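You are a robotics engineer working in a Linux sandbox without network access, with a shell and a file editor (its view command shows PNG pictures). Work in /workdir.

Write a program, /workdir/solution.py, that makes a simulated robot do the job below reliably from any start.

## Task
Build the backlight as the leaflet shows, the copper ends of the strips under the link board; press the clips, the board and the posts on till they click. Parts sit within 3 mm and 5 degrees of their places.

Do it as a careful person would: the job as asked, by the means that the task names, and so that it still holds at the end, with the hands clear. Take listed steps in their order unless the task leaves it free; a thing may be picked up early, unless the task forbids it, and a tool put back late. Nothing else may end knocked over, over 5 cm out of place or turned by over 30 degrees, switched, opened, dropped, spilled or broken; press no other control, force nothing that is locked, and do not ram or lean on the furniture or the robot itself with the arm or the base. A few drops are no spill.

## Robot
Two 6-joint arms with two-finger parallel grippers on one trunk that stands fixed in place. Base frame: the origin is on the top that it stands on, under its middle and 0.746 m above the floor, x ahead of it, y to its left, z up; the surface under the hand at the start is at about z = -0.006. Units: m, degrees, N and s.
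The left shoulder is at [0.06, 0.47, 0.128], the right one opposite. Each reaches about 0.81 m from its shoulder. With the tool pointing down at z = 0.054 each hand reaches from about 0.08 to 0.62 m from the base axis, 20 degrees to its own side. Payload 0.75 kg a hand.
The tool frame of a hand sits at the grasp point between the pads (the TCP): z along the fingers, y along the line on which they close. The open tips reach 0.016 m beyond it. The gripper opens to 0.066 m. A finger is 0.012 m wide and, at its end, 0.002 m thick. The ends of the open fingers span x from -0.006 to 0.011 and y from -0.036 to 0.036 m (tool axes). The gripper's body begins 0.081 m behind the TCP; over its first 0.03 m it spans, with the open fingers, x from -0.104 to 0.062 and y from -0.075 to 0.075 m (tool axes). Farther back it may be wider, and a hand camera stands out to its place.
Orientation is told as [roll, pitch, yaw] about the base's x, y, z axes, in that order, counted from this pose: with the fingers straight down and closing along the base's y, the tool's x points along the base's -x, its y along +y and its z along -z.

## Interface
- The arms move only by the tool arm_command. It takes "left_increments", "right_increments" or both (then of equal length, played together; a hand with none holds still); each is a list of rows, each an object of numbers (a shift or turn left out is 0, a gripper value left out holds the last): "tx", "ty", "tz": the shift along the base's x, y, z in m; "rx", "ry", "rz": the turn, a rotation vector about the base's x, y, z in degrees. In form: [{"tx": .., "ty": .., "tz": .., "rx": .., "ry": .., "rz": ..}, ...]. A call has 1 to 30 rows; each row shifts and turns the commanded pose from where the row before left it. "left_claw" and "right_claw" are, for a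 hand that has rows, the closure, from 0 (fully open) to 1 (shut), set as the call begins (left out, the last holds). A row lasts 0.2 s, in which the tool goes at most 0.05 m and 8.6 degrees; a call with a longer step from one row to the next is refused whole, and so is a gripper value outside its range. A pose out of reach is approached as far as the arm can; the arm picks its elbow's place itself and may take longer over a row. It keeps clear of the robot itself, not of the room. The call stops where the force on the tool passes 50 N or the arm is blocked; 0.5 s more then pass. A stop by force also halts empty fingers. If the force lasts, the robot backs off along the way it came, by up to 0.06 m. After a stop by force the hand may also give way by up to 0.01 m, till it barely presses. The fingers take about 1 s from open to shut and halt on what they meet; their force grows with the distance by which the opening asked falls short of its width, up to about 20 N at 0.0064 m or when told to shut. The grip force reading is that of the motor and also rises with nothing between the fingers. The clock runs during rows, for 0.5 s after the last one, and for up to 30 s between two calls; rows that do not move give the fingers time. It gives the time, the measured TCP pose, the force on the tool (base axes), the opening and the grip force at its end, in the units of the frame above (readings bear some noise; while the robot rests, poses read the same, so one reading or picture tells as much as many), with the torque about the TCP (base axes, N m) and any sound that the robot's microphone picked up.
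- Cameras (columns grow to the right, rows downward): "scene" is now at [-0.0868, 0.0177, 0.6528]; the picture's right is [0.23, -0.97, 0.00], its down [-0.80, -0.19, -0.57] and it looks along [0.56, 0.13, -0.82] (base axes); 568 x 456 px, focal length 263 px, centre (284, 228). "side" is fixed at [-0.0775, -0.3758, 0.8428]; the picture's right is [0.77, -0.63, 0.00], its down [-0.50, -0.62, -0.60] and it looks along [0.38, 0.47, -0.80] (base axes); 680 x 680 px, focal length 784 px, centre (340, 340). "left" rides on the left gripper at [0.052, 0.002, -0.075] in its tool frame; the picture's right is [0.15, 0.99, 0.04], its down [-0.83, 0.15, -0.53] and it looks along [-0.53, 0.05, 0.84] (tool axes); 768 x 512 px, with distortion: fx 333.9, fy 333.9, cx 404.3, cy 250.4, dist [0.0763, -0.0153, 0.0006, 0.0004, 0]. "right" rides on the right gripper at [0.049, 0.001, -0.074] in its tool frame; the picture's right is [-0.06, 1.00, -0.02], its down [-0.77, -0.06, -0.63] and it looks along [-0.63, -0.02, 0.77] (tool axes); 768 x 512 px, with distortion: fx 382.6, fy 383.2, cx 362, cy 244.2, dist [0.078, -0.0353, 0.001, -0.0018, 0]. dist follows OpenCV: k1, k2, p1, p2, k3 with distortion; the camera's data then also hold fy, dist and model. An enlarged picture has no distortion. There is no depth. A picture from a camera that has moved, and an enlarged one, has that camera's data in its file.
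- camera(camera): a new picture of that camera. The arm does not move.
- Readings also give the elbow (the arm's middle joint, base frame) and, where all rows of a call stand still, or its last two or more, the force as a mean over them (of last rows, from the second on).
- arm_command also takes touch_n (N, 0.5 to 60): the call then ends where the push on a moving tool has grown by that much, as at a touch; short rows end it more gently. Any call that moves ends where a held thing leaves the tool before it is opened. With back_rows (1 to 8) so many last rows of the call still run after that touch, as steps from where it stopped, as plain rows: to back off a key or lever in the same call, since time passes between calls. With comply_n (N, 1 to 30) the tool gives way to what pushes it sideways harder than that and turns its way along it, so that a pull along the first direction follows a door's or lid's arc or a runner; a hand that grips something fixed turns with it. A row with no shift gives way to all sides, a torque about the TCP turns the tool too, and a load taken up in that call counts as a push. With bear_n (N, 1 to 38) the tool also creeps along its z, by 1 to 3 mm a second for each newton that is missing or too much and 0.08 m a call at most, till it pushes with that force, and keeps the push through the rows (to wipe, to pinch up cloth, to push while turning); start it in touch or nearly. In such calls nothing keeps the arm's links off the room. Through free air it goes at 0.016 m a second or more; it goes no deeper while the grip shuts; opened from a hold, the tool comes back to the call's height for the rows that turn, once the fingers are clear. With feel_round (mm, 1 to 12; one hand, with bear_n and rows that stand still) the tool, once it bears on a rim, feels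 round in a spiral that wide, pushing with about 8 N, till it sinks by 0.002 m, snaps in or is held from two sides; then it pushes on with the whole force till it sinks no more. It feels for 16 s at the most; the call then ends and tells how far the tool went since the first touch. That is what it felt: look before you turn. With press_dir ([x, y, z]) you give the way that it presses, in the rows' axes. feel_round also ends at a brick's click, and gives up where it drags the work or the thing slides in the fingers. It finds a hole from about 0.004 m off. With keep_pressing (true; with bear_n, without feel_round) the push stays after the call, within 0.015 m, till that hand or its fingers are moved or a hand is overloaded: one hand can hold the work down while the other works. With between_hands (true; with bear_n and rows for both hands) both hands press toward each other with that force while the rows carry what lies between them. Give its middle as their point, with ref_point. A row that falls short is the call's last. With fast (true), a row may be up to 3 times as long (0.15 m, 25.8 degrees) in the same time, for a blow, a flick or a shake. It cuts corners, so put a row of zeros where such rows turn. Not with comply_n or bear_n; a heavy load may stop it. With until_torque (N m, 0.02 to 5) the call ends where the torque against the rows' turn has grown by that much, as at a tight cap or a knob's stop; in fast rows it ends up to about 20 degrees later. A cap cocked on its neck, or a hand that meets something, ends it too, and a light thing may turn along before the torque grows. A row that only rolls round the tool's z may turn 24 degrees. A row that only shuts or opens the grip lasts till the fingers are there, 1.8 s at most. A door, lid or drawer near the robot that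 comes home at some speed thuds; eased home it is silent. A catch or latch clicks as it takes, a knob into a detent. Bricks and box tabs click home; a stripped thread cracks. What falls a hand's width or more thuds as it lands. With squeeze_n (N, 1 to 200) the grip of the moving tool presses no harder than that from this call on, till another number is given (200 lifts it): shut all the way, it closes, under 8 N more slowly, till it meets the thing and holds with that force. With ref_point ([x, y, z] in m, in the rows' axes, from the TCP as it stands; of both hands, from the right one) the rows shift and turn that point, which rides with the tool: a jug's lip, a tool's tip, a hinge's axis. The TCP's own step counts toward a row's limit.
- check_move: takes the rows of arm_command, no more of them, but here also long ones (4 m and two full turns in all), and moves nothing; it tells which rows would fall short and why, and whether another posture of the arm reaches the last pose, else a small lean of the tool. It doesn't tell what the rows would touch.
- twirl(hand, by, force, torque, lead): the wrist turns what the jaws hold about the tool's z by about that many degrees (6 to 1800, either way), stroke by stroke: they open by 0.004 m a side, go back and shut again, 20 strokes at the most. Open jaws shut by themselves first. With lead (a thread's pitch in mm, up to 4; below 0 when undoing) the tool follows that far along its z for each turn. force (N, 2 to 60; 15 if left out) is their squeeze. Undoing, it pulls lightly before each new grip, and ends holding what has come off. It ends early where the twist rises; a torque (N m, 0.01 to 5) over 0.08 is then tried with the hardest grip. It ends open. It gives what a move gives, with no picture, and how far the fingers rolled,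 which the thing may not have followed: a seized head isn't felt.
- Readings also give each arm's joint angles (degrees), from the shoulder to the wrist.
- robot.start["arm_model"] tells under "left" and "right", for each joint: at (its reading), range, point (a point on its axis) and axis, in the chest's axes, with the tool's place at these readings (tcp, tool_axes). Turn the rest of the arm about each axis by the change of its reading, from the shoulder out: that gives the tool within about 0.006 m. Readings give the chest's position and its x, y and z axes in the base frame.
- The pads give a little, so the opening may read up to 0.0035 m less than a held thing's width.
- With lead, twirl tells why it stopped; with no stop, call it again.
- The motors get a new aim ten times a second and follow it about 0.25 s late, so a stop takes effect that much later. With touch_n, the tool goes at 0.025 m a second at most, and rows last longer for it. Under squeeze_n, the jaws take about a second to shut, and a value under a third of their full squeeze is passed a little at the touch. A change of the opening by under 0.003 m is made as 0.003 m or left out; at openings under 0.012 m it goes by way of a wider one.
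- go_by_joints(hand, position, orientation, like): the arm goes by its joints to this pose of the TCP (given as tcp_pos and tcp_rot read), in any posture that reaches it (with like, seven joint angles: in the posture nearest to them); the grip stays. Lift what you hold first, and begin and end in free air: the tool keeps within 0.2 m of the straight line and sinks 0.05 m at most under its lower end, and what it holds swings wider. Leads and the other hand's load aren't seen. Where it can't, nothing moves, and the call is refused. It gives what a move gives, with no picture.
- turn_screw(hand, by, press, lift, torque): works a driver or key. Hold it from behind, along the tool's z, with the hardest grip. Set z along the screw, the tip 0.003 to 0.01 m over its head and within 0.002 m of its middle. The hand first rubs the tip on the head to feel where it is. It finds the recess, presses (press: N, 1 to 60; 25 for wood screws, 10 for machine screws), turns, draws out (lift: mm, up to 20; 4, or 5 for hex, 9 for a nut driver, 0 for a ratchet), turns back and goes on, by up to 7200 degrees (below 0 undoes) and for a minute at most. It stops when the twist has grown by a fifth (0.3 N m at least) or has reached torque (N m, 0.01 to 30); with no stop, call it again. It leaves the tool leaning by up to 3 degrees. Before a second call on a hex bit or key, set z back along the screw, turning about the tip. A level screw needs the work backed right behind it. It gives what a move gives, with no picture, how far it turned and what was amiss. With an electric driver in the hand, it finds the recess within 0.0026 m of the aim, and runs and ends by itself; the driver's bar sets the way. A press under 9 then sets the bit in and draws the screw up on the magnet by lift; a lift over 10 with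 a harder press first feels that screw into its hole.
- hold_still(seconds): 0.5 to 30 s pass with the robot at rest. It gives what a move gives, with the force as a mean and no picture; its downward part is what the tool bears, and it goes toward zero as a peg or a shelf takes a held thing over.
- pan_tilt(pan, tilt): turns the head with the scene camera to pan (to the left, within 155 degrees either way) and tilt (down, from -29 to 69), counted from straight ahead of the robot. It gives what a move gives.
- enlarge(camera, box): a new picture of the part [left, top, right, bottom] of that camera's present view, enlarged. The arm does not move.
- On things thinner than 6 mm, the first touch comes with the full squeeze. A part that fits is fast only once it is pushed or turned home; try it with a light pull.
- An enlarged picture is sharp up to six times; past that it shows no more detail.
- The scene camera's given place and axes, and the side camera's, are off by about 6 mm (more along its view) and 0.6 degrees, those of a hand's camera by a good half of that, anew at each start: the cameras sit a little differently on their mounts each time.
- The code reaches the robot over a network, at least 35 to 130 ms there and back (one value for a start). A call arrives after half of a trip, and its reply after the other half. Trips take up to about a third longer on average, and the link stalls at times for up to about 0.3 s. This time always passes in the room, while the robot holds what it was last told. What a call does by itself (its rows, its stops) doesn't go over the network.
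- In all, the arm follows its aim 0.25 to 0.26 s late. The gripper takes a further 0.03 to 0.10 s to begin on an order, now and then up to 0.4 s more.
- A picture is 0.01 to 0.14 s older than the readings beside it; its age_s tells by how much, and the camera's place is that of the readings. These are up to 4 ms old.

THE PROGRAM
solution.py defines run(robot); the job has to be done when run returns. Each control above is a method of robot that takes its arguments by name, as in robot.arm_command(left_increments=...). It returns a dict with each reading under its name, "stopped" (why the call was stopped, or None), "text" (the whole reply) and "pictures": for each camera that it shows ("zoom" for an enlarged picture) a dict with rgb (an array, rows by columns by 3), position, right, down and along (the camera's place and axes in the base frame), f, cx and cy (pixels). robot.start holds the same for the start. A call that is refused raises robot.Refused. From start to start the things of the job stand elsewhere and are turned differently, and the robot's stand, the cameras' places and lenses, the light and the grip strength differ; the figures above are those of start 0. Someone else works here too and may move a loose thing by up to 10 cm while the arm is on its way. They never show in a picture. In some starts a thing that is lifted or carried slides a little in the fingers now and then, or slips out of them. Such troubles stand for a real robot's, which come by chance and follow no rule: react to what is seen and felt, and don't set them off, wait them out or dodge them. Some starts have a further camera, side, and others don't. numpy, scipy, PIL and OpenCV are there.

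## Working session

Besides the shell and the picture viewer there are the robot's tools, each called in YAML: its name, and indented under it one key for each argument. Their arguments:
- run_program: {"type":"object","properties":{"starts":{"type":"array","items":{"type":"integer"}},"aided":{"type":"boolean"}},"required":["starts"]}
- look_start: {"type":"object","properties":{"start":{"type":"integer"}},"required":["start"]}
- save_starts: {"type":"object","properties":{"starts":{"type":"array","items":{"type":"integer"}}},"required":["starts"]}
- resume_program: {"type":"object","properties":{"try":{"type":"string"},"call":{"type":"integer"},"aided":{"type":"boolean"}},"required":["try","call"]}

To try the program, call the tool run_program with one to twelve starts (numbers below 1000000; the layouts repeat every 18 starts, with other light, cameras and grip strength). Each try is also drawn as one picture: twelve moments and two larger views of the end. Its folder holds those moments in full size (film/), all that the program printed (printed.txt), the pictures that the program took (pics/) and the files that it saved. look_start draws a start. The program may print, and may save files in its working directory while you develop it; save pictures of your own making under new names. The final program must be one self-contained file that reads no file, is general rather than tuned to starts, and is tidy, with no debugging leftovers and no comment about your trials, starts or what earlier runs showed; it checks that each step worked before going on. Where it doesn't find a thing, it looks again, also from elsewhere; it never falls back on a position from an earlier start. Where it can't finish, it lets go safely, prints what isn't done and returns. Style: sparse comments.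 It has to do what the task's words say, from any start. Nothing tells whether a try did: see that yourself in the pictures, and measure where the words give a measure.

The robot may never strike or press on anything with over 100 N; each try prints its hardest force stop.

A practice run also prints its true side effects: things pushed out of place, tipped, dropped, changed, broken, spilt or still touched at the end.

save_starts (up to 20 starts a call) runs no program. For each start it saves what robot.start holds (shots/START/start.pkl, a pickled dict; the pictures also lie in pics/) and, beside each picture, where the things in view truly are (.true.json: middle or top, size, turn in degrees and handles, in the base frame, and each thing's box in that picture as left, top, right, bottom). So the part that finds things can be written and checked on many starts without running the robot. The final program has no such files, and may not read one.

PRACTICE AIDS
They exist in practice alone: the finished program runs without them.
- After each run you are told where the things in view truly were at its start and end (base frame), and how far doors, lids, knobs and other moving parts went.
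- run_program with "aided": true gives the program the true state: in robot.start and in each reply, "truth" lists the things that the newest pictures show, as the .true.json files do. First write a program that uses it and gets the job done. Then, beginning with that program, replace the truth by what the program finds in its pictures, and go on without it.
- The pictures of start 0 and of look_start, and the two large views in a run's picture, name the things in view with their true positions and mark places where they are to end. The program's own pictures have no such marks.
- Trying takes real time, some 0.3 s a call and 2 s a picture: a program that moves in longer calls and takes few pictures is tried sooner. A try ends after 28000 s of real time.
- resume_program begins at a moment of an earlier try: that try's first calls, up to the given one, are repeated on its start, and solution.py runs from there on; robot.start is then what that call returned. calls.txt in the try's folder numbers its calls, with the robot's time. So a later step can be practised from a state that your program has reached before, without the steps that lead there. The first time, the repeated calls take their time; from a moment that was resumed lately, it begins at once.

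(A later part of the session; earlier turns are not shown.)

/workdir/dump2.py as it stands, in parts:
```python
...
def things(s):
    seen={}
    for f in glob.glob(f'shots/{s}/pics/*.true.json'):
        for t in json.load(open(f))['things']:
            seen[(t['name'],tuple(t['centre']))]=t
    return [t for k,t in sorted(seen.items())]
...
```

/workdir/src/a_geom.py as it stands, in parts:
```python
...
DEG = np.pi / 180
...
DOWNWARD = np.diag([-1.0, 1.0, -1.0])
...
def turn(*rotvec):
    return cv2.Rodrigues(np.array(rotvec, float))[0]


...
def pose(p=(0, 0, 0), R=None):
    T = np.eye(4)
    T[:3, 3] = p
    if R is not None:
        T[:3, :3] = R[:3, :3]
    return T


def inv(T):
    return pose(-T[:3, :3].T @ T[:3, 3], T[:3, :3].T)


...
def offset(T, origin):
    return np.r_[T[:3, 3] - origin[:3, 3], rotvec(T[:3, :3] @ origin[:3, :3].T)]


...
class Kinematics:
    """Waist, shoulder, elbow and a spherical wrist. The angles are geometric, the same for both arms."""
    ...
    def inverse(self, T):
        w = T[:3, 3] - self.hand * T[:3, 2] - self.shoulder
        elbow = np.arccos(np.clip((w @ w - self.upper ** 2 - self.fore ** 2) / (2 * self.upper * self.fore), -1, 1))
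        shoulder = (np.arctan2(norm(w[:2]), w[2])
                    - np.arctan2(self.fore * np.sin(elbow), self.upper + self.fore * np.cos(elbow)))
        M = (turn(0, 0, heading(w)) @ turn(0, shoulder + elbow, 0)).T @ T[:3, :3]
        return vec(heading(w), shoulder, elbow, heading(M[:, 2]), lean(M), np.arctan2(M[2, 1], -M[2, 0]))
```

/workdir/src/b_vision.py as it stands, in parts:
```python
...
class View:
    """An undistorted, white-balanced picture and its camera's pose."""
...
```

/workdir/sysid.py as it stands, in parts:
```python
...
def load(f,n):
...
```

View /workdir/start0/pics/000_scene.png

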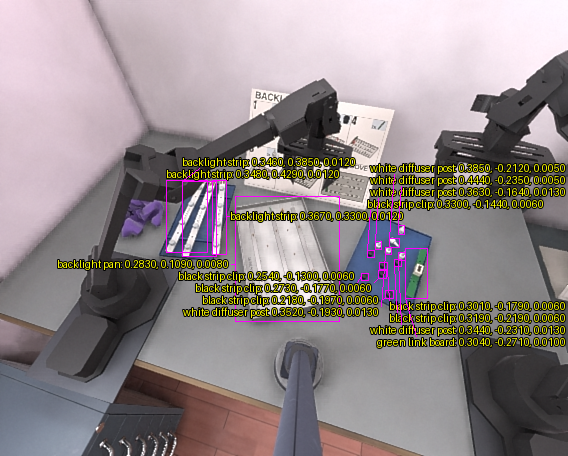

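```bash
cd /workdir && cat exp/e4.py && ls exp v runs runs/006_start1 && cat errmodel.py | head -80 && cat partmodel.py | head -60 && cat mont.py dump2.py
```

```text
import pickle
np.set_printoptions(precision=1,suppress=True,linewidth=200)
def run(robot):
    LOG=[]
    L=Arm(robot,'left');R=Arm(robot,'right')
    def pic(tag,cam,box,A=None):
        r=robot.enlarge(camera=cam,box=[int(b) for b in box])
        LOG.append(dict(tag=tag,cam=cam,pic=r['pictures']['zoom'],read=A and A.read,w=A and A.width,box=box))
        return r
    L.travel(pose([.3,.47,.22],attitude(0)));R.travel(pose([.3,-.47,.22],attitude(0)))
    sc=View(robot.camera(camera='scene')['pictures']['scene'])
    def area(tag,xs,ys):
        uv=sc.project(block(xs,ys,[0,20])); lo=np.maximum(uv.min(0),0);hi=np.minimum(uv.max(0),sc.size)
        return pic(tag,'scene',np.r_[lo,hi])
    truth=area('all',[120,560],[-450,560])['truth']
    g=lambda n:[t for t in truth if t['name'].endswith(n)]
    pan=g('pan')[0];c=np.array(pan['centre'])
    area('pan',[100,520],[-160,340]);area('strips',[150,560],[220,560])
    area('parts',[120,350],[-420,-20]);area('parts',[320,560],[-420,-20])
    F=[0,0,768,512]
    for d,yaw in (((-.08,0,.2),0),((-.06,0,.09),0),((0,.08,.14),-90),((.07,0,.14),180),((0,-.06,.14),70),((0,.22,.14),-90)):
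        L.travel(pose(c+d,attitude(yaw*DEG))); pic('pan','left',F,L)
        if d[2]==.09:
            for w in (.066,.03,.015,.066):
                L.grip(w); pic('finger','left',[190,120,580,380],L)
            rng=np.random.default_rng(0)
            for k in range(4):
                G=pose(c+[rng.uniform(-.06,.06),rng.uniform(-.05,.1),.09],attitude(rng.uniform(-2,0.5)))
                L.travel(G);print('A',L.settle(G,across=1*MM))
                G=raised(G,-.02);L.travel(G);print('B',L.settle(G,across=.4*MM,yaw=.3*DEG,height=1*MM))
                G=raised(G,-.004);print('C',L.settle(G,across=.4*MM,yaw=.3*DEG,height=1*MM))
    s=np.array(g('strip')[1]['centre'])
    for d,yaw in (((-.03,0,.14),0),((0,0,.06),0),((0,0,.06),180)):
        L.travel(pose(s+d,attitude((yaw-15*(yaw>0))*DEG))); pic('strip','left',F,L)
    L.travel(pose([.3,.47,.22],attitude(0)))
    for p in ((.3,-.12,.2),(.3,-.03,.1),(.16,0,.14),(.38,-.08,.14)):
        p=np.array(p);R.travel(pose(p,attitude(heading(c-p)))); pic('pan','right',F,R)
        if p[2]==.1:
            for w in (.066,.03,.015,.066):
                R.grip(w); pic('finger','right',[190,120,580,380],R)
    m=np.mean([t['centre'] for t in g('clip')+g('post')],0)
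    for yaw in (0,90,-90,170):
        R.travel(pose(m+turn(0,0,yaw*DEG)@[-.07,0,.15],attitude(yaw*DEG))); pic('parts','right',F,R)
    b=g('board')[0]
    for k in (0,180):
        yaw=(b['yaw']+k+90+20)*DEG
        R.travel(pose(np.array(b['centre'])+turn(0,0,yaw)@[-.04,0,.08],attitude(yaw))); pic('board','right',[90,50,680,440],R)
    pickle.dump(dict(log=LOG,truth=truth,mount={'left':L.mount,'right':R.mount}),open('log.pkl','wb'))
    print(' '*2500)
exp:
base.py
e1.py
e2.py
e3.py
e4.py
e5.py

runs:
002_start0
003_start0
004_start0
005_start0
005_start1
006_start1
006_start12
006_start14
006_start2
006_start3
006_start7
007_start2
008_start2

runs/006_start1:
calls.txt
film
film.png
log.pkl
pics
printed.txt
solution.py

v:
a.png
b.png
fing.pkl
scenes0.png
scenes1.png
import sys,pickle
sys.path.insert(0,'src')
from b_vision import *
np.set_printoptions(precision=1,suppress=True,linewidth=200,formatter={'float':lambda x:'%5.1f'%x})
M=np.array([(x,y,3.5) for x,y in((-60,33),(20,33),(100,33),(-20,-33),(60,-33))]+[(x,y,10.4) for x in(-60,80) for y in(-66,0,66)]+[(-130,y,5.5) for y in(33,-33)])*MM
F=pickle.load(open('v/fing.pkl','rb'))
for s in (1,2,3,7,12,14):
    D=pickle.load(open(f'runs/006_start{s}/log.pkl','rb'))
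    t=D['truth'][0]; sc=t['size'][0]/.34
    Tp=pose(t['centre'][:2]+[t['foot_top_z'][0]+.003*sc],turn(0,0,t['yaw']*DEG))
    for c in('left','right'):
      out=[]
      for e in D['log']:
        if e['cam']!=c or e['tag'] not in('pan','parts'): continue
        v=View(e['pic']); v.T=e['read']@inv(F[s,c])@inv(e['read'])@v.T
        if e['tag']=='pan': px,_=spots(v.yellow,.25); m=M*sc; T0=Tp
        else:
            b=cv2.morphologyEx(((v.black>-np.log(85))).astype(np.uint8),cv2.MORPH_OPEN,np.ones((5,5)))
            px,a=spots(b.astype(np.float32),.5,100);px=px[a<5000]
            m=np.array([x['centre'] for x in D['truth'] if 'clip' in x['name']]); T0=pose(m.mean(0)); m=m-m.mean(0)
        best=(0,)
        for yaw in(-4,0,4):
          for dz in(-.01,0,.01):
            T=nudged(T0,vec(0,0,dz,0,0,yaw*DEG))
            for X in apply(T,m):
              for d in v.on_level(px,X[2])-X:
                if norm(d)<.04:
                    T2=nudged(T,np.r_[d,0,0,0]);W=apply(T2,m)
                    q=np.exp(-(norm(v.project(W)[:,None]-px,axis=2).min(1)/v.resolution(W)/.004)**2).sum()
                    if q>best[0]: best=(q,T2)
        if best[0]==0: continue
        T,f=fit_marks(v,best[1],m,px,freedom(20,20,20,4,4,4),(.008,.005,.003,.002))
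        if f.sum()<5: continue
        d=offset(T0@inv(T)@e['read'],e['read']); p=e['read'][:3,3]
        print(s,c[0],e['tag'][:3],'%2d'%f.sum(),(p*1e3).astype(int),'yaw%4d'%(heading(-e['read'][:3,0])/DEG),d[:3]*1e3,d[3:]/DEG)
from ba import *
L=pickle.load(open('runs/004_start0/log.pkl','rb'))
s=0.361/0.34
get=lambda t:[View(e['pic']) for e in L if e['tag']==t and 'dist' not in e['pic']]
def at(v,u,z,R=None,h=0):
    R=np.eye(3) if R is None else R
    return pose(v.on_level(np.array(u)/0.7,z)-R[:,2]*h,R)
V=get('clip'); TT=[at(V[0],(274,233),0.008,None,0.008),at(V[1],(248,230),0.008,None,0.008)]
P=dict(r=6.6,h=11)
G=[(lambda p:[lathe([(p['r'],0),(p['r'],p['h'])])*s,lathe([(7.5,p['h']),(7.5,15)])*s],lambda v:-v.rgb[...,2],10)]
TT=ba(V,TT,P,G,(30,20,20,10,10,5,5,3,3,3,3)); print([(T[:3,3]*1e3,T[:3,2]/DEG) for T in TT])
V=get('post')
ly=lambda a:turn(0,0,a*DEG)@turn(0,np.pi/2,0)
TT=[at(V[0],(272,170),0.007,None,0.006),at(V[1],(308,255),0.008,ly(-125),0.006),at(V[2],(263,170),0.008,ly(-15),0.006)]
P=dict(h=12,r1=3.8,r2=1.2)
G=[(lambda p:[lathe([(7,0),(7,p['h'])])*s,lathe([(p['r1'],p['h']),(p['r2'],28)])*s],lambda v:v.rgb[...,0],10)]
TT=ba(V,TT,P,G,(30,30,20,20,10,10,5,5,3,3,3,3)); print([(T[:3,3]*1e3,T[:3,2]/DEG) for T in TT])
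# strips and board from the scene zooms
import json
def ld(f):
    p=json.load(open(f+'.json')); p['rgb']=cv2.imread(f+'.png')[...,::-1]; return View(p)
v=ld('runs/002_start0/pics/009_zoom')
def rect(v,T,z,xs,ys,k):
    X,Y=np.meshgrid(np.arange(*xs,1/k),np.arange(*ys,1/k)); uv=v.project(apply(T,np.stack([X,-Y,X*0+z],-1)*s*MM)).astype(np.float32)
    return cv2.remap(v.rgb,uv[...,0],uv[...,1],cv2.INTER_CUBIC)
v.T=nudged(v.T,np.array([-9.67e-3,-2.22e-3,1.24e-3,-.33*DEG,-.8*DEG,-.2*DEG]))
Ts=pose([0.346,0.385,0.006],turn(0,0,-173*DEG))
n,lab,st,c=cv2.connectedComponentsWithStats((v.yellow>0.15).astype(np.uint8))
for u,a in zip(c[1:],st[1:,4]):
    p=apply(inv(Ts),v.on_level(u,0.017 if a<50 else 0.008))/s*1e3
    if abs(p[1])<12: print('yellow',p,a)
for u in ((327,141),(259,319)): print('hole',apply(inv(Ts),v.on_level(vec(*u),0.008))/s*1e3)
a=rect(v,Ts,2,(-150,150),(-15,15),4)
v=ld('runs/002_start0/pics/008_zoom');v.T=nudged(v.T,np.array([-9.67e-3,-2.22e-3,1.24e-3,-.33*DEG,-.8*DEG,-.2*DEG]))
b=rect(v,pose([0.304,-0.271,-0.002],turn(0,0,163*DEG)),11,(-100,100),(-20,20),6)
cv2.imwrite('v/a.png',np.vstack([a,b])[...,::-1])
import sys,cv2,numpy as np
# usage: mont.py out cols scale files...
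out,cols,sc=sys.argv[1],int(sys.argv[2]),float(sys.argv[3])
ims=[]
for f in sys.argv[4:]:
    im=cv2.imread(f)
    im=cv2.resize(im,None,fx=sc,fy=sc,interpolation=cv2.INTER_AREA if sc<1 else cv2.INTER_CUBIC)
    cv2.putText(im,f.split('/')[-1][:-4],(3,14),0,0.5,(0,255,255),1)
    ims.append(im)
h=max(i.shape[0] for i in ims);w=max(i.shape[1] for i in ims)
rows=(len(ims)+cols-1)//cols
G=np.zeros((rows*h,cols*w,3),np.uint8)
for k,i in enumerate(ims):
    G[k//cols*h:k//cols*h+i.shape[0],k%cols*w:k%cols*w+i.shape[1]]=i
cv2.imwrite(out,G)
import pickle,json,glob,sys
import numpy as np
def things(s):
    seen={}
    for f in glob.glob(f'shots/{s}/pics/*.true.json'):
        for t in json.load(open(f))['things']:
            seen[(t['name'],tuple(t['centre']))]=t
    return [t for k,t in sorted(seen.items())]
if __name__=='__main__':
  for s in map(int,sys.argv[1:]):
    d=pickle.load(open(f'shots/{s}/start.pkl','rb'))
    T=things(s)
    g=lambda n:[t for t in T if t['name'].endswith(n)]
    p=g('pan')[0];b=g('board')[0]
    print(s,'side' in d['pictures'],'pan',p['centre'][:2],p['size'][0],p['yaw'],p['foot_top_z'][0],'| strips',[(t['centre'][0],t['centre'][1],int(t['yaw'])) for t in g('strip')],'| clips',[t['tilt'] for t in g('clip')],'posts',[t['tilt'] for t in g('post')],'board',b['centre'][:2],b['yaw'],b['tilt'], len(T))
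```

```bash
cd /workdir && ls runs/006_start1/pics | head -50 && python3 mont.py v/a.png 3 1 $(ls runs/006_start1/pics/*.png | sed -n '2,7p') && python3 mont.py v/b.png 4 0.5 $(ls runs/006_start1/pics/*.png | sed -n '8,35p')
```

```text
000_left.json
000_left.png
000_right.json
000_right.png
000_scene.json
000_scene.png
000_side.json
000_side.png
004_scene.json
004_scene.png
005_zoom.json
005_zoom.png
006_zoom.json
006_zoom.png
007_zoom.json
007_zoom.png
008_zoom.json
008_zoom.png
009_zoom.json
009_zoom.png
011_zoom.json
011_zoom.png
014_zoom.json
014_zoom.png
016_zoom.json
016_zoom.png
018_zoom.json
018_zoom.png
020_zoom.json
020_zoom.png
022_zoom.json
022_zoom.png
091_zoom.json
091_zoom.png
094_zoom.json
094_zoom.png
098_zoom.json
098_zoom.png
101_zoom.json
101_zoom.png
103_zoom.json
103_zoom.png
105_zoom.json
105_zoom.png
109_zoom.json
109_zoom.png
114_zoom.json
114_zoom.png
116_zoom.json
116_zoom.png
```

View /workdir/v/a.png

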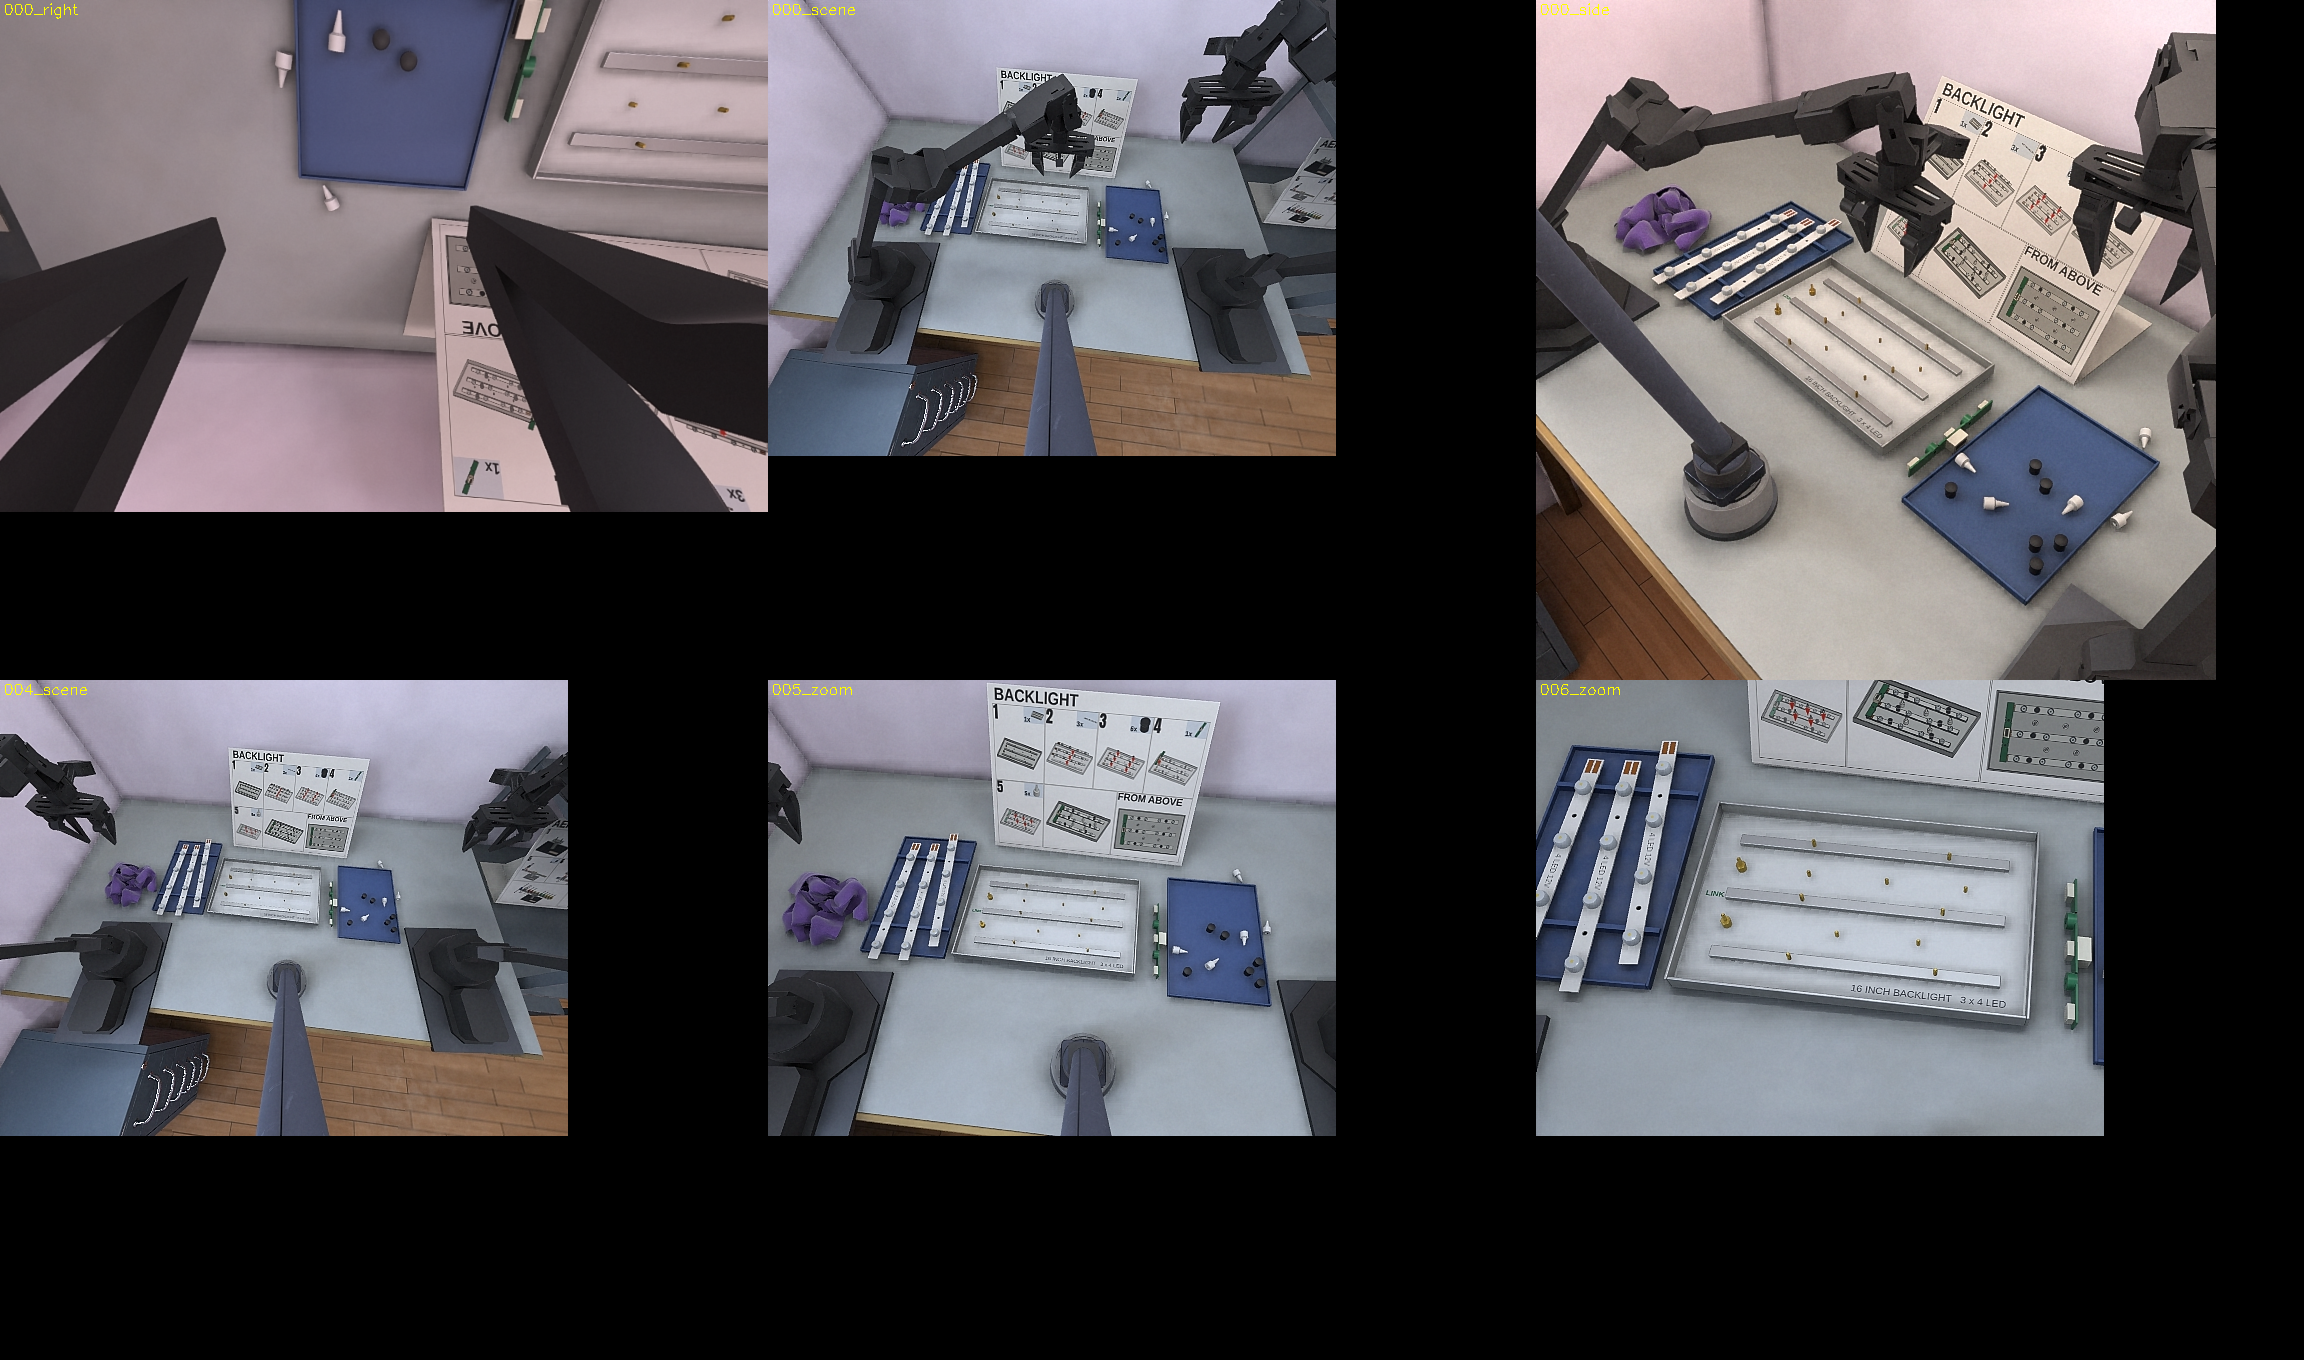

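View /workdir/v/b.png

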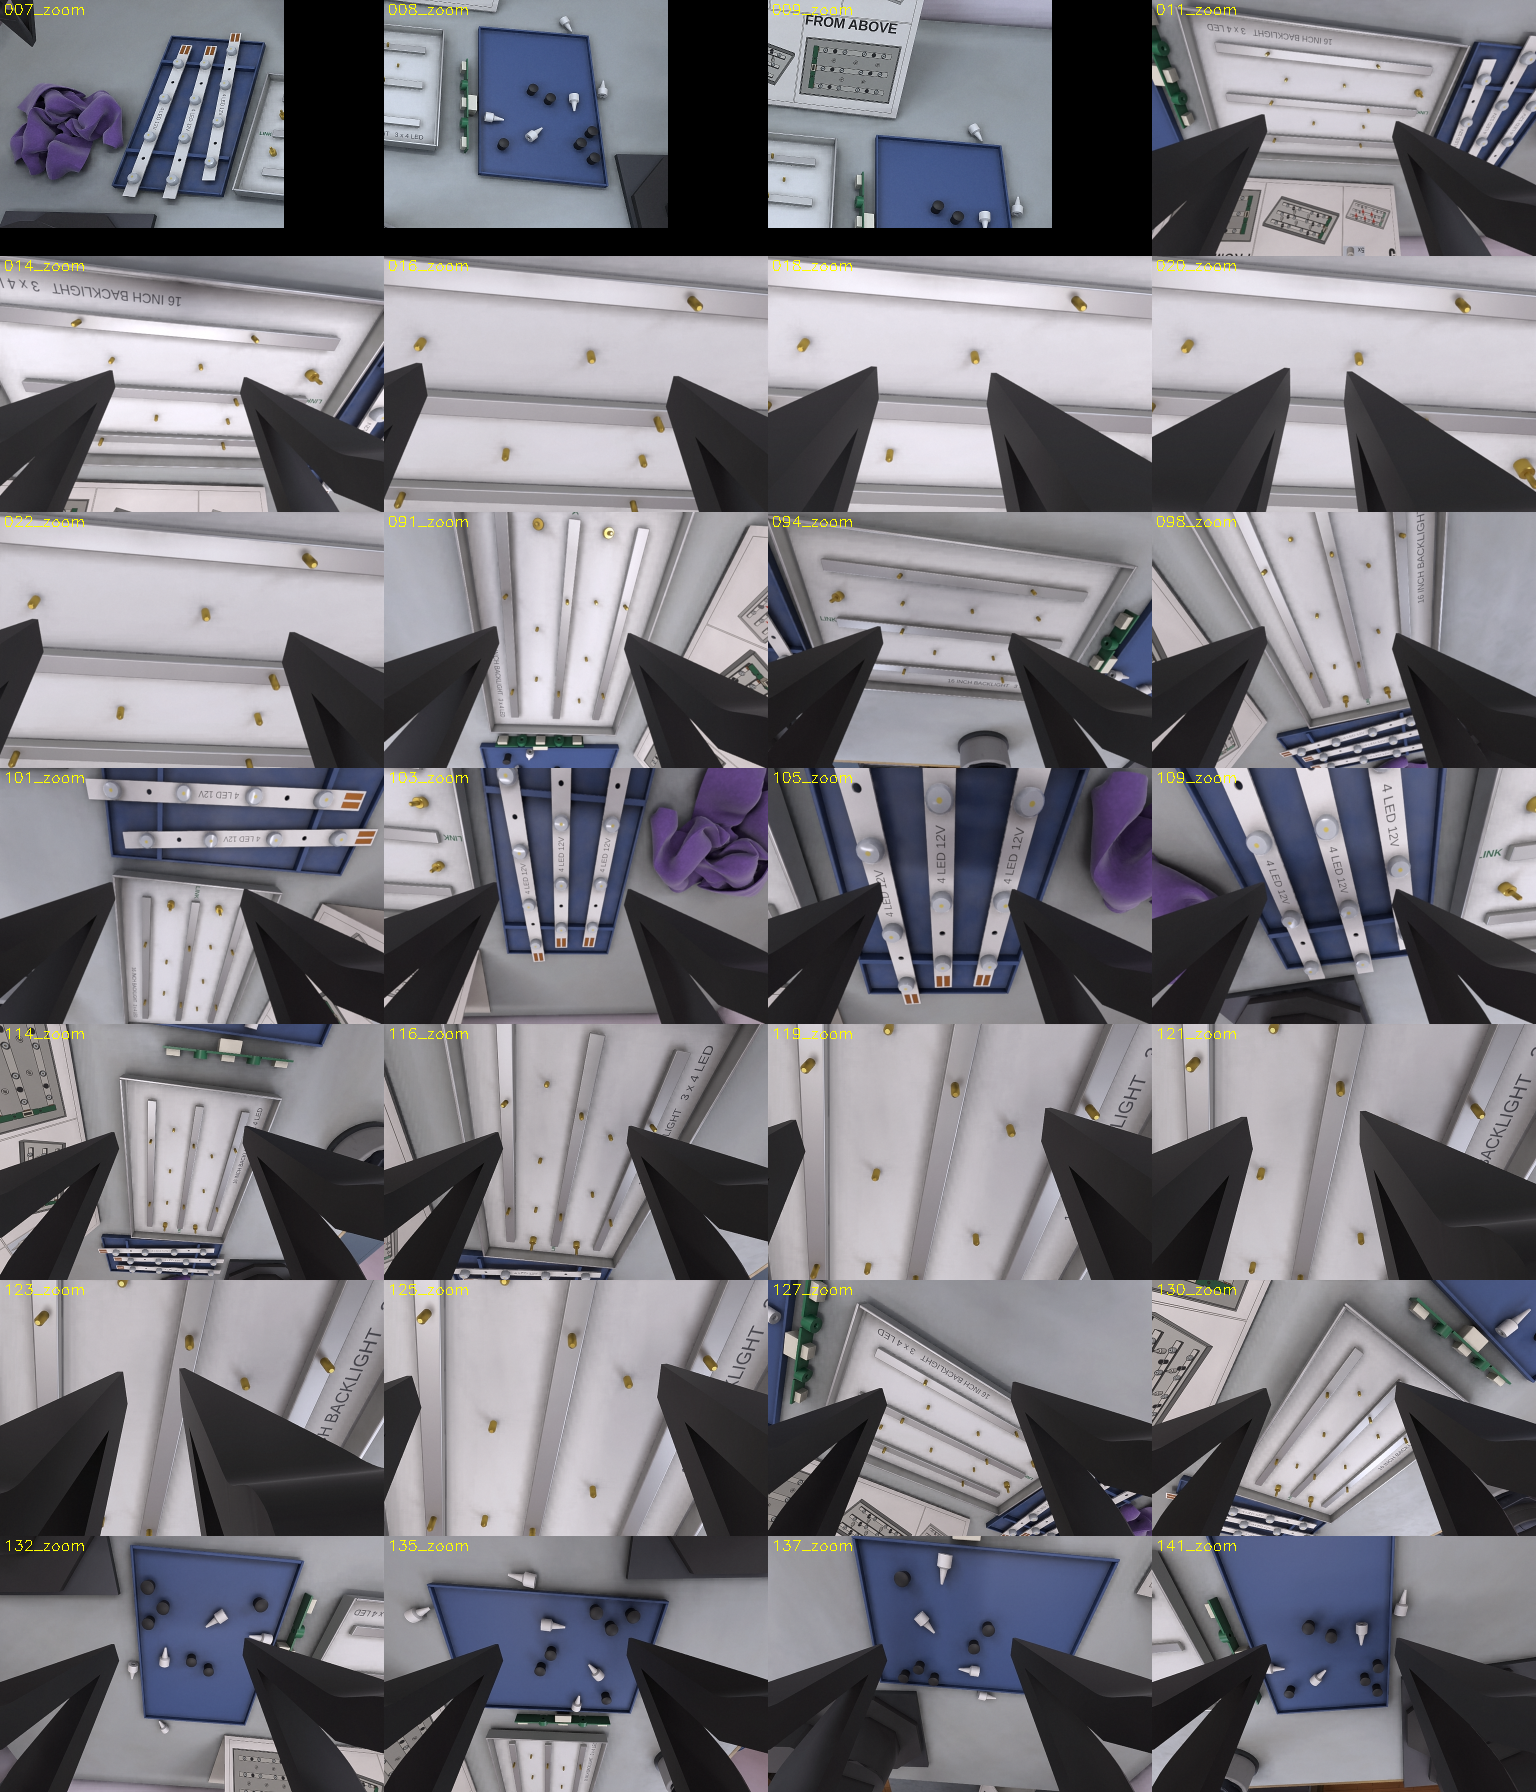

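```bash
cd /workdir && python3 -c "
import pickle,sys
sys.path.insert(0,'src')
from b_vision import *
np.set_printoptions(precision=4,suppress=True,linewidth=200)
D=pickle.load(open('runs/006_start1/log.pkl','rb'))
for e in D['log'][:9]+D['log'][-2:]:
    p=e['pic'];v=View(p)
    print(e['tag'],np.array(e['box']).astype(int),p['rgb'].shape,{k:p[k] for k in p if k in('f','cx','cy','along')}, None if e['read'] is None else offset(inv(e['read'])@v.T,D['mount'][e['cam']]))
d=pickle.load(open('shots/1/start.pkl','rb'))
print(d.keys()); print(d['arm_model']['left']['range'],d['arm_model']['left']['at'])
print({k:v for k,v in d['pictures']['left'].items() if k!='rgb'});print({k:v for k,v in d['pictures']['scene'].items() if k!='rgb'})
k=Kinematics(d['arm_model']['left'],np.array(d['chest position']))
R=Rotation.from_euler('xyz',d['left_tcp_rot'],degrees=True).as_matrix()
print(k.inverse(pose(d['left_tcp_pos'],R@DOWNWARD))/DEG)
"; cat fingermodel.py; cat exp/e5.py; sed -n 1,6p runs/008_start2/calls.txt | cut -c1-400
```

```text
all [ 96 145 440 263] (456, 568, 3) {'along': array([ 0.4496,  0.0111, -0.8932]), 'f': 367.6, 'cx': 310.4, 'cy': 267.6} None
pan [168 153 341 267] (456, 568, 3) {'along': array([ 0.4496,  0.0111, -0.8932]), 'f': 730.9, 'cx': 380.9, 'cy': 287.1} None
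strips [100 145 231 248] (456, 568, 3) {'along': array([ 0.4496,  0.0111, -0.8932]), 'f': 965.2, 'cx': 797.8, 'cy': 364.6} None
parts [292 193 430 263] (456, 568, 3) {'along': array([ 0.4496,  0.0111, -0.8932]), 'f': 916.3, 'cx': -32.9, 'cy': 228.0} None
parts [292 147 413 206] (456, 568, 3) {'along': array([ 0.4496,  0.0111, -0.8932]), 'f': 1045.0, 'cx': -37.6, 'cy': 469.8} None
pan [  0   0 768 512] (512, 768, 3) {'along': array([ 0.523 ,  0.0842, -0.8482]), 'f': 382.0, 'cx': 380.9, 'cy': 252.5} [-0.0001 -0.0004 -0.0002 -0.0008  0.0002 -0.0001]
pan [  0   0 768 512] (512, 768, 3) {'along': array([ 0.5213,  0.0648, -0.8509]), 'f': 382.0, 'cx': 380.9, 'cy': 252.5} [ 0.     -0.0003 -0.0004 -0.0006 -0.0003  0.0007]
finger [190 120 580 380] (512, 768, 3) {'along': array([ 0.5213,  0.0648, -0.8509]), 'f': 731.7, 'cx': 374.6, 'cy': 260.1} [ 0.     -0.0003 -0.0004 -0.0006 -0.0003  0.0007]
finger [190 120 580 380] (512, 768, 3) {'along': array([ 0.5194,  0.0642, -0.8521]), 'f': 731.7, 'cx': 374.6, 'cy': 260.1} [ 0.0001 -0.0001 -0.0003  0.0008  0.0003  0.0006]
board [ 90  50 680 440] (512, 768, 3) {'along': array([ 0.5053,  0.0858, -0.8586]), 'f': 487.8, 'cx': 359.3, 'cy': 269.1} [ 0.      0.0006  0.0001 -0.0007 -0.0002 -0.0008]
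board [ 90  50 680 440] (512, 768, 3) {'along': array([-0.5408, -0.1487, -0.828 ]), 'f': 487.8, 'cx': 359.3, 'cy': 269.1} [-0.     -0.0001  0.0004  0.0017  0.0022 -0.0015]
dict_keys(['stopped', 'text', 't', 'left_tcp_pos', 'left_tcp_rot', 'left_ft_force', 'left_torque', 'left_gripper_width', 'left_grip_force', 'left_joint angles', 'left_elbow', 'right_tcp_pos', 'right_tcp_rot', 'right_ft_force', 'right_torque', 'right_gripper_width', 'right_grip_force', 'right_joint angles', 'right_elbow', 'chest position', 'chest axes', 'head pan, tilt', 'pictures', 'arm_model'])
[[-175.0, 175.0], [-104.0, 70.0], [0.0, 0.0], [2.0, 178.0], [-175.0, 175.0], [-105.0, 126.0], [-175.0, 175.0]] [64.23, 40.09, 0.01, 33.98, 0.09, 107.3, 63.71]
{'position': array([ 0.2324, -0.0015,  0.2749]), 'right': array([-0.063 ,  0.9965,  0.0546]), 'down': array([0.8564, 0.0259, 0.5156]), 'along': array([ 0.5124,  0.0792, -0.855 ]), 'f': 367.2, 'cx': 379.7, 'cy': 252.1, 'fy': 367.3, 'dist': array([ 0.1   , -0.0242,  0.0004,  0.0009,  0.    ]), 'model': 'radial', 'age_s': 0.085}
{'position': array([-0.0946,  0.0016,  0.6426]), 'right': array([ 0.0248, -0.9997,  0.    ]), 'down': array([-0.8929, -0.0222, -0.4497]), 'along': array([ 0.4496,  0.0112, -0.8932]), 'f': 222.6, 'cx': 284.0, 'cy': 228.0, 'age_s': 0.08}
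[-64.2365  51.2688  22.8461  -0.0073 107.2267 -63.7323]
from ba import *
V=[];W=[];names=[]
for s in (1,2,3,7,12,14):
    D=pickle.load(open(f'runs/006_start{s}/log.pkl','rb'))['log']
    for c in ('left','right'):
        E=[e for e in D if e['tag']=='finger' and e['cam']==c]
        vs=[View(e['pic']) for e in E]
        for v,e in zip(vs,E): v.T=inv(e['read'])@v.T; v.dark=-np.log(np.minimum(v.light,110)+20); del v.yellow
        V.append(vs);W.append([e['w']*1e3 for e in E]);names.append((s,c))
print(W[:3])
P=dict(xa=-6,xb=6,t=1.5,ka=0,kb=4,ki=0,ko=8,y0=0,zd=0)
def sol(p,w):
    return [np.vstack([block([p['xb']],s*(w/2+p['y0']+vec(0,p['t'])),[16]),block([p['xa']],s*(w/2+p['y0']+vec(0,p['t'])),[16+p['zd']]),block([p['xa']-p['ka'],p['xb']+p['kb']],s*(w/2+p['y0']+vec(p['ki'],p['t']+p['ko'])),[-9])]) for s in(1,-1)]
TT=[np.eye(4)]*len(V);keys=list(P);N=len(keys)
for reach in (40,40,30,20,12,8,5,4,3,3,3):
    A=np.zeros((N+6*len(V),)*2);g=np.zeros(len(A));rs=[]
    for i,(vs,ws,T) in enumerate(zip(V,W,TT)):
      for v,w in zip(vs,ws):
        X,n=outline(v,T,sol(P,w),3); k=X[:,2]>-0.0085; X,n=X[k],n[k]; uv=v.project(apply(T,X))
        d,k=find_edges(v.dark,uv,n,reach); o=(uv+n*d[:,None])[k>0.15]
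        r=sdist(v,T,sol(P,w),o);rs.append(np.median(abs(r)))
        J=np.zeros((len(r),len(A)))
        for j,k in enumerate(keys): J[:,j]=(sdist(v,T,sol({**P,k:P[k]+.01},w),o)-r)/.01
        for j in range(6): J[:,N+6*i+j]=(sdist(v,nudged(T,np.eye(6)[j]*1e-5),sol(P,w),o)-r)/1e-5
        wt=1/(1+(r/(.25*reach))**2)/reach**2; A+=J.T@(J*wt[:,None]); g+=J.T@(r*wt)
    pr=np.r_[np.ones(N)*.1,np.tile([1/.003**2]*3+[1/(.35*DEG)**2]*3,len(V))]; pr[N-2:N]=100
    x0=np.r_[np.zeros(N-2),P['y0'],P['zd'],np.concatenate([offset(T,np.eye(4)) for T in TT])]
    x=-np.linalg.solve(A+np.diag(pr),g+pr*x0)
    for j,k in enumerate(keys): P[k]+=x[j]
    TT=[nudged(T,x[N+6*i:N+6*i+6]) for i,T in enumerate(TT)]
print(np.array(rs),{k:round(float(v),2) for k,v in P.items()})
for nm,T,vs in zip(names,TT,V): print(nm,T[:3,3]*1e3,rotvec(T)/DEG,'cam',vs[0].T[:3,3]*1e3,vs[0].T[:3,2],round(vs[0].f/1.97))
pickle.dump(dict(zip(names,TT)),open('v/fing.pkl','wb'))
draw([V[0][0],V[3][1],V[8][2]],[TT[0],TT[3],TT[8]],P,[(lambda p:sol(p,W[0][0]),0,0),(lambda p:sol(p,W[3][1]),0,0),(lambda p:sol(p,W[8][2]),0,0)],sc=0.7)
import pickle
def run(robot):
    L=Arm(robot,'left')
    H=[]
    G=pose([.3,.1,.07],attitude(-1.))
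    L.travel(G); L.settle(G); 
    L.creep(np.zeros(6));L.creep(np.zeros(6));L.creep(np.zeros(6))
    qc=L.q+L.lead
    def go(dqs,still,tag,**kw):
        nonlocal qc
        st=[]
        for dq in dqs:
            st.append(offset(L.kin.forward(qc+dq),L.kin.forward(qc))); qc=qc+dq
        r=L.send(st+[np.zeros(6)]*still,**kw)
        H.append((tag,qc,L.q,L.force,r['t']))
    for tag,(kick,still) in enumerate([(vec(0,.55,0,0,0,0),2),(vec(.25,.5,.4,0,0,0),0),(vec(0,0,0,0,0,2),2),(vec(0,0,0,1,1,1.5),2),(vec(0,0,0,0,0,0),0)]):
        for sg in (1,-1,1,-1):
            for k in range(8): go([vec(0,0,0,1,1,1)*0.1*DEG*sg-kick*DEG,kick*DEG][:2 if kick.any() else 1],still,10+tag)
    pickle.dump(H,open('sysid.pkl','wb'))
    print(' '*2500)
1 3.0 s arm_command
2 4.2 s arm_command
3 5.3 s arm_command
4 6.5 s arm_command
5 7.7 s arm_command
6 8.8 s arm_command
```

```bash
cd /workdir && cat > lay.py <<'E'
import cv2,numpy as np,pickle,sys
sys.path.insert(0,'src')
from b_vision import *
from dump2 import things
T=[]
for s in range(18):
    im=np.full((300,520,3),255,np.uint8)
    P=lambda x,y:(int(285-y*480),int(290-x*480))
    for sy in(.47,-.47):
        cv2.circle(im,P(.06,sy),int(.575*480),(200,200,200),1); cv2.rectangle(im,P(.17,sy+.1),P(-.1,sy-.1),(99,99,99),-1)
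    cv2.circle(im,P(0,0),26,(99,99,99),-1)
    for t in things(s):
        c=t['centre'];sz=t['size'];n=t['name'].split()[-1]
        col=dict(pan=(0,0,0),strip=(0,120,255),clip=(0,0,0),post=(0,0,255),board=(0,160,0)).get(n,(255,0,255))
        R=turn(0,0,t['yaw']*DEG)
        pts=np.array([P(*(R@[a*sz[0]/2,b*sz[1]/2,0]+c)[:2]) for a,b in((1,1),(1,-1),(-1,-1),(-1,1))])
        cv2.polylines(im,[pts],True,col,1)
        if n in('pan','strip'): cv2.line(im,tuple(pts[2]),tuple(pts[3]),(0,160,0),3)
    cv2.putText(im,str(s),(5,20),0,.7,(0,0,0),2);T.append(im)
cv2.imwrite('v/a.png',cv2.resize(np.vstack([np.hstack(T[i:i+3]) for i in range(0,18,3)]),None,fx=.85,fy=.85,interpolation=cv2.INTER_AREA))
E
python3 lay.py; python3 dump2.py 0 18 1 19
```

```text
0 True pan [0.283, 0.109] 0.361 -154.0 -0.006 | strips [(0.346, 0.385, -173), (0.348, 0.429, -176), (0.367, 0.33, -163)] | clips [0, 0, 0, 0, 0, 0] posts [0, 0, 0, 90, 90] board [0.304, -0.271] 73.0 0 16
18 True pan [0.283, 0.109] 0.361 -154.0 -0.006 | strips [(0.346, 0.385, -173), (0.348, 0.429, -176), (0.367, 0.33, -163)] | clips [0, 0, 0, 0, 0, 0] posts [0, 0, 0, 90, 90] board [0.304, -0.271] 73.0 0 16
1 True pan [0.292, 0.069] 0.348 -96.0 -0.008 | strips [(0.333, 0.341, 179), (0.334, 0.392, 175), (0.363, 0.297, -178)] | clips [0, 0, 0, 0, 0, 0] posts [90, 90, 90, 90, 90] board [0.246, -0.146] -94.0 94 16
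19 True pan [0.292, 0.069] 0.348 -96.0 -0.008 | strips [(0.333, 0.341, 179), (0.334, 0.392, 175), (0.363, 0.297, -178)] | clips [0, 0, 0, 0, 0, 0] posts [90, 90, 90, 90, 90] board [0.246, -0.146] -94.0 94 16
```

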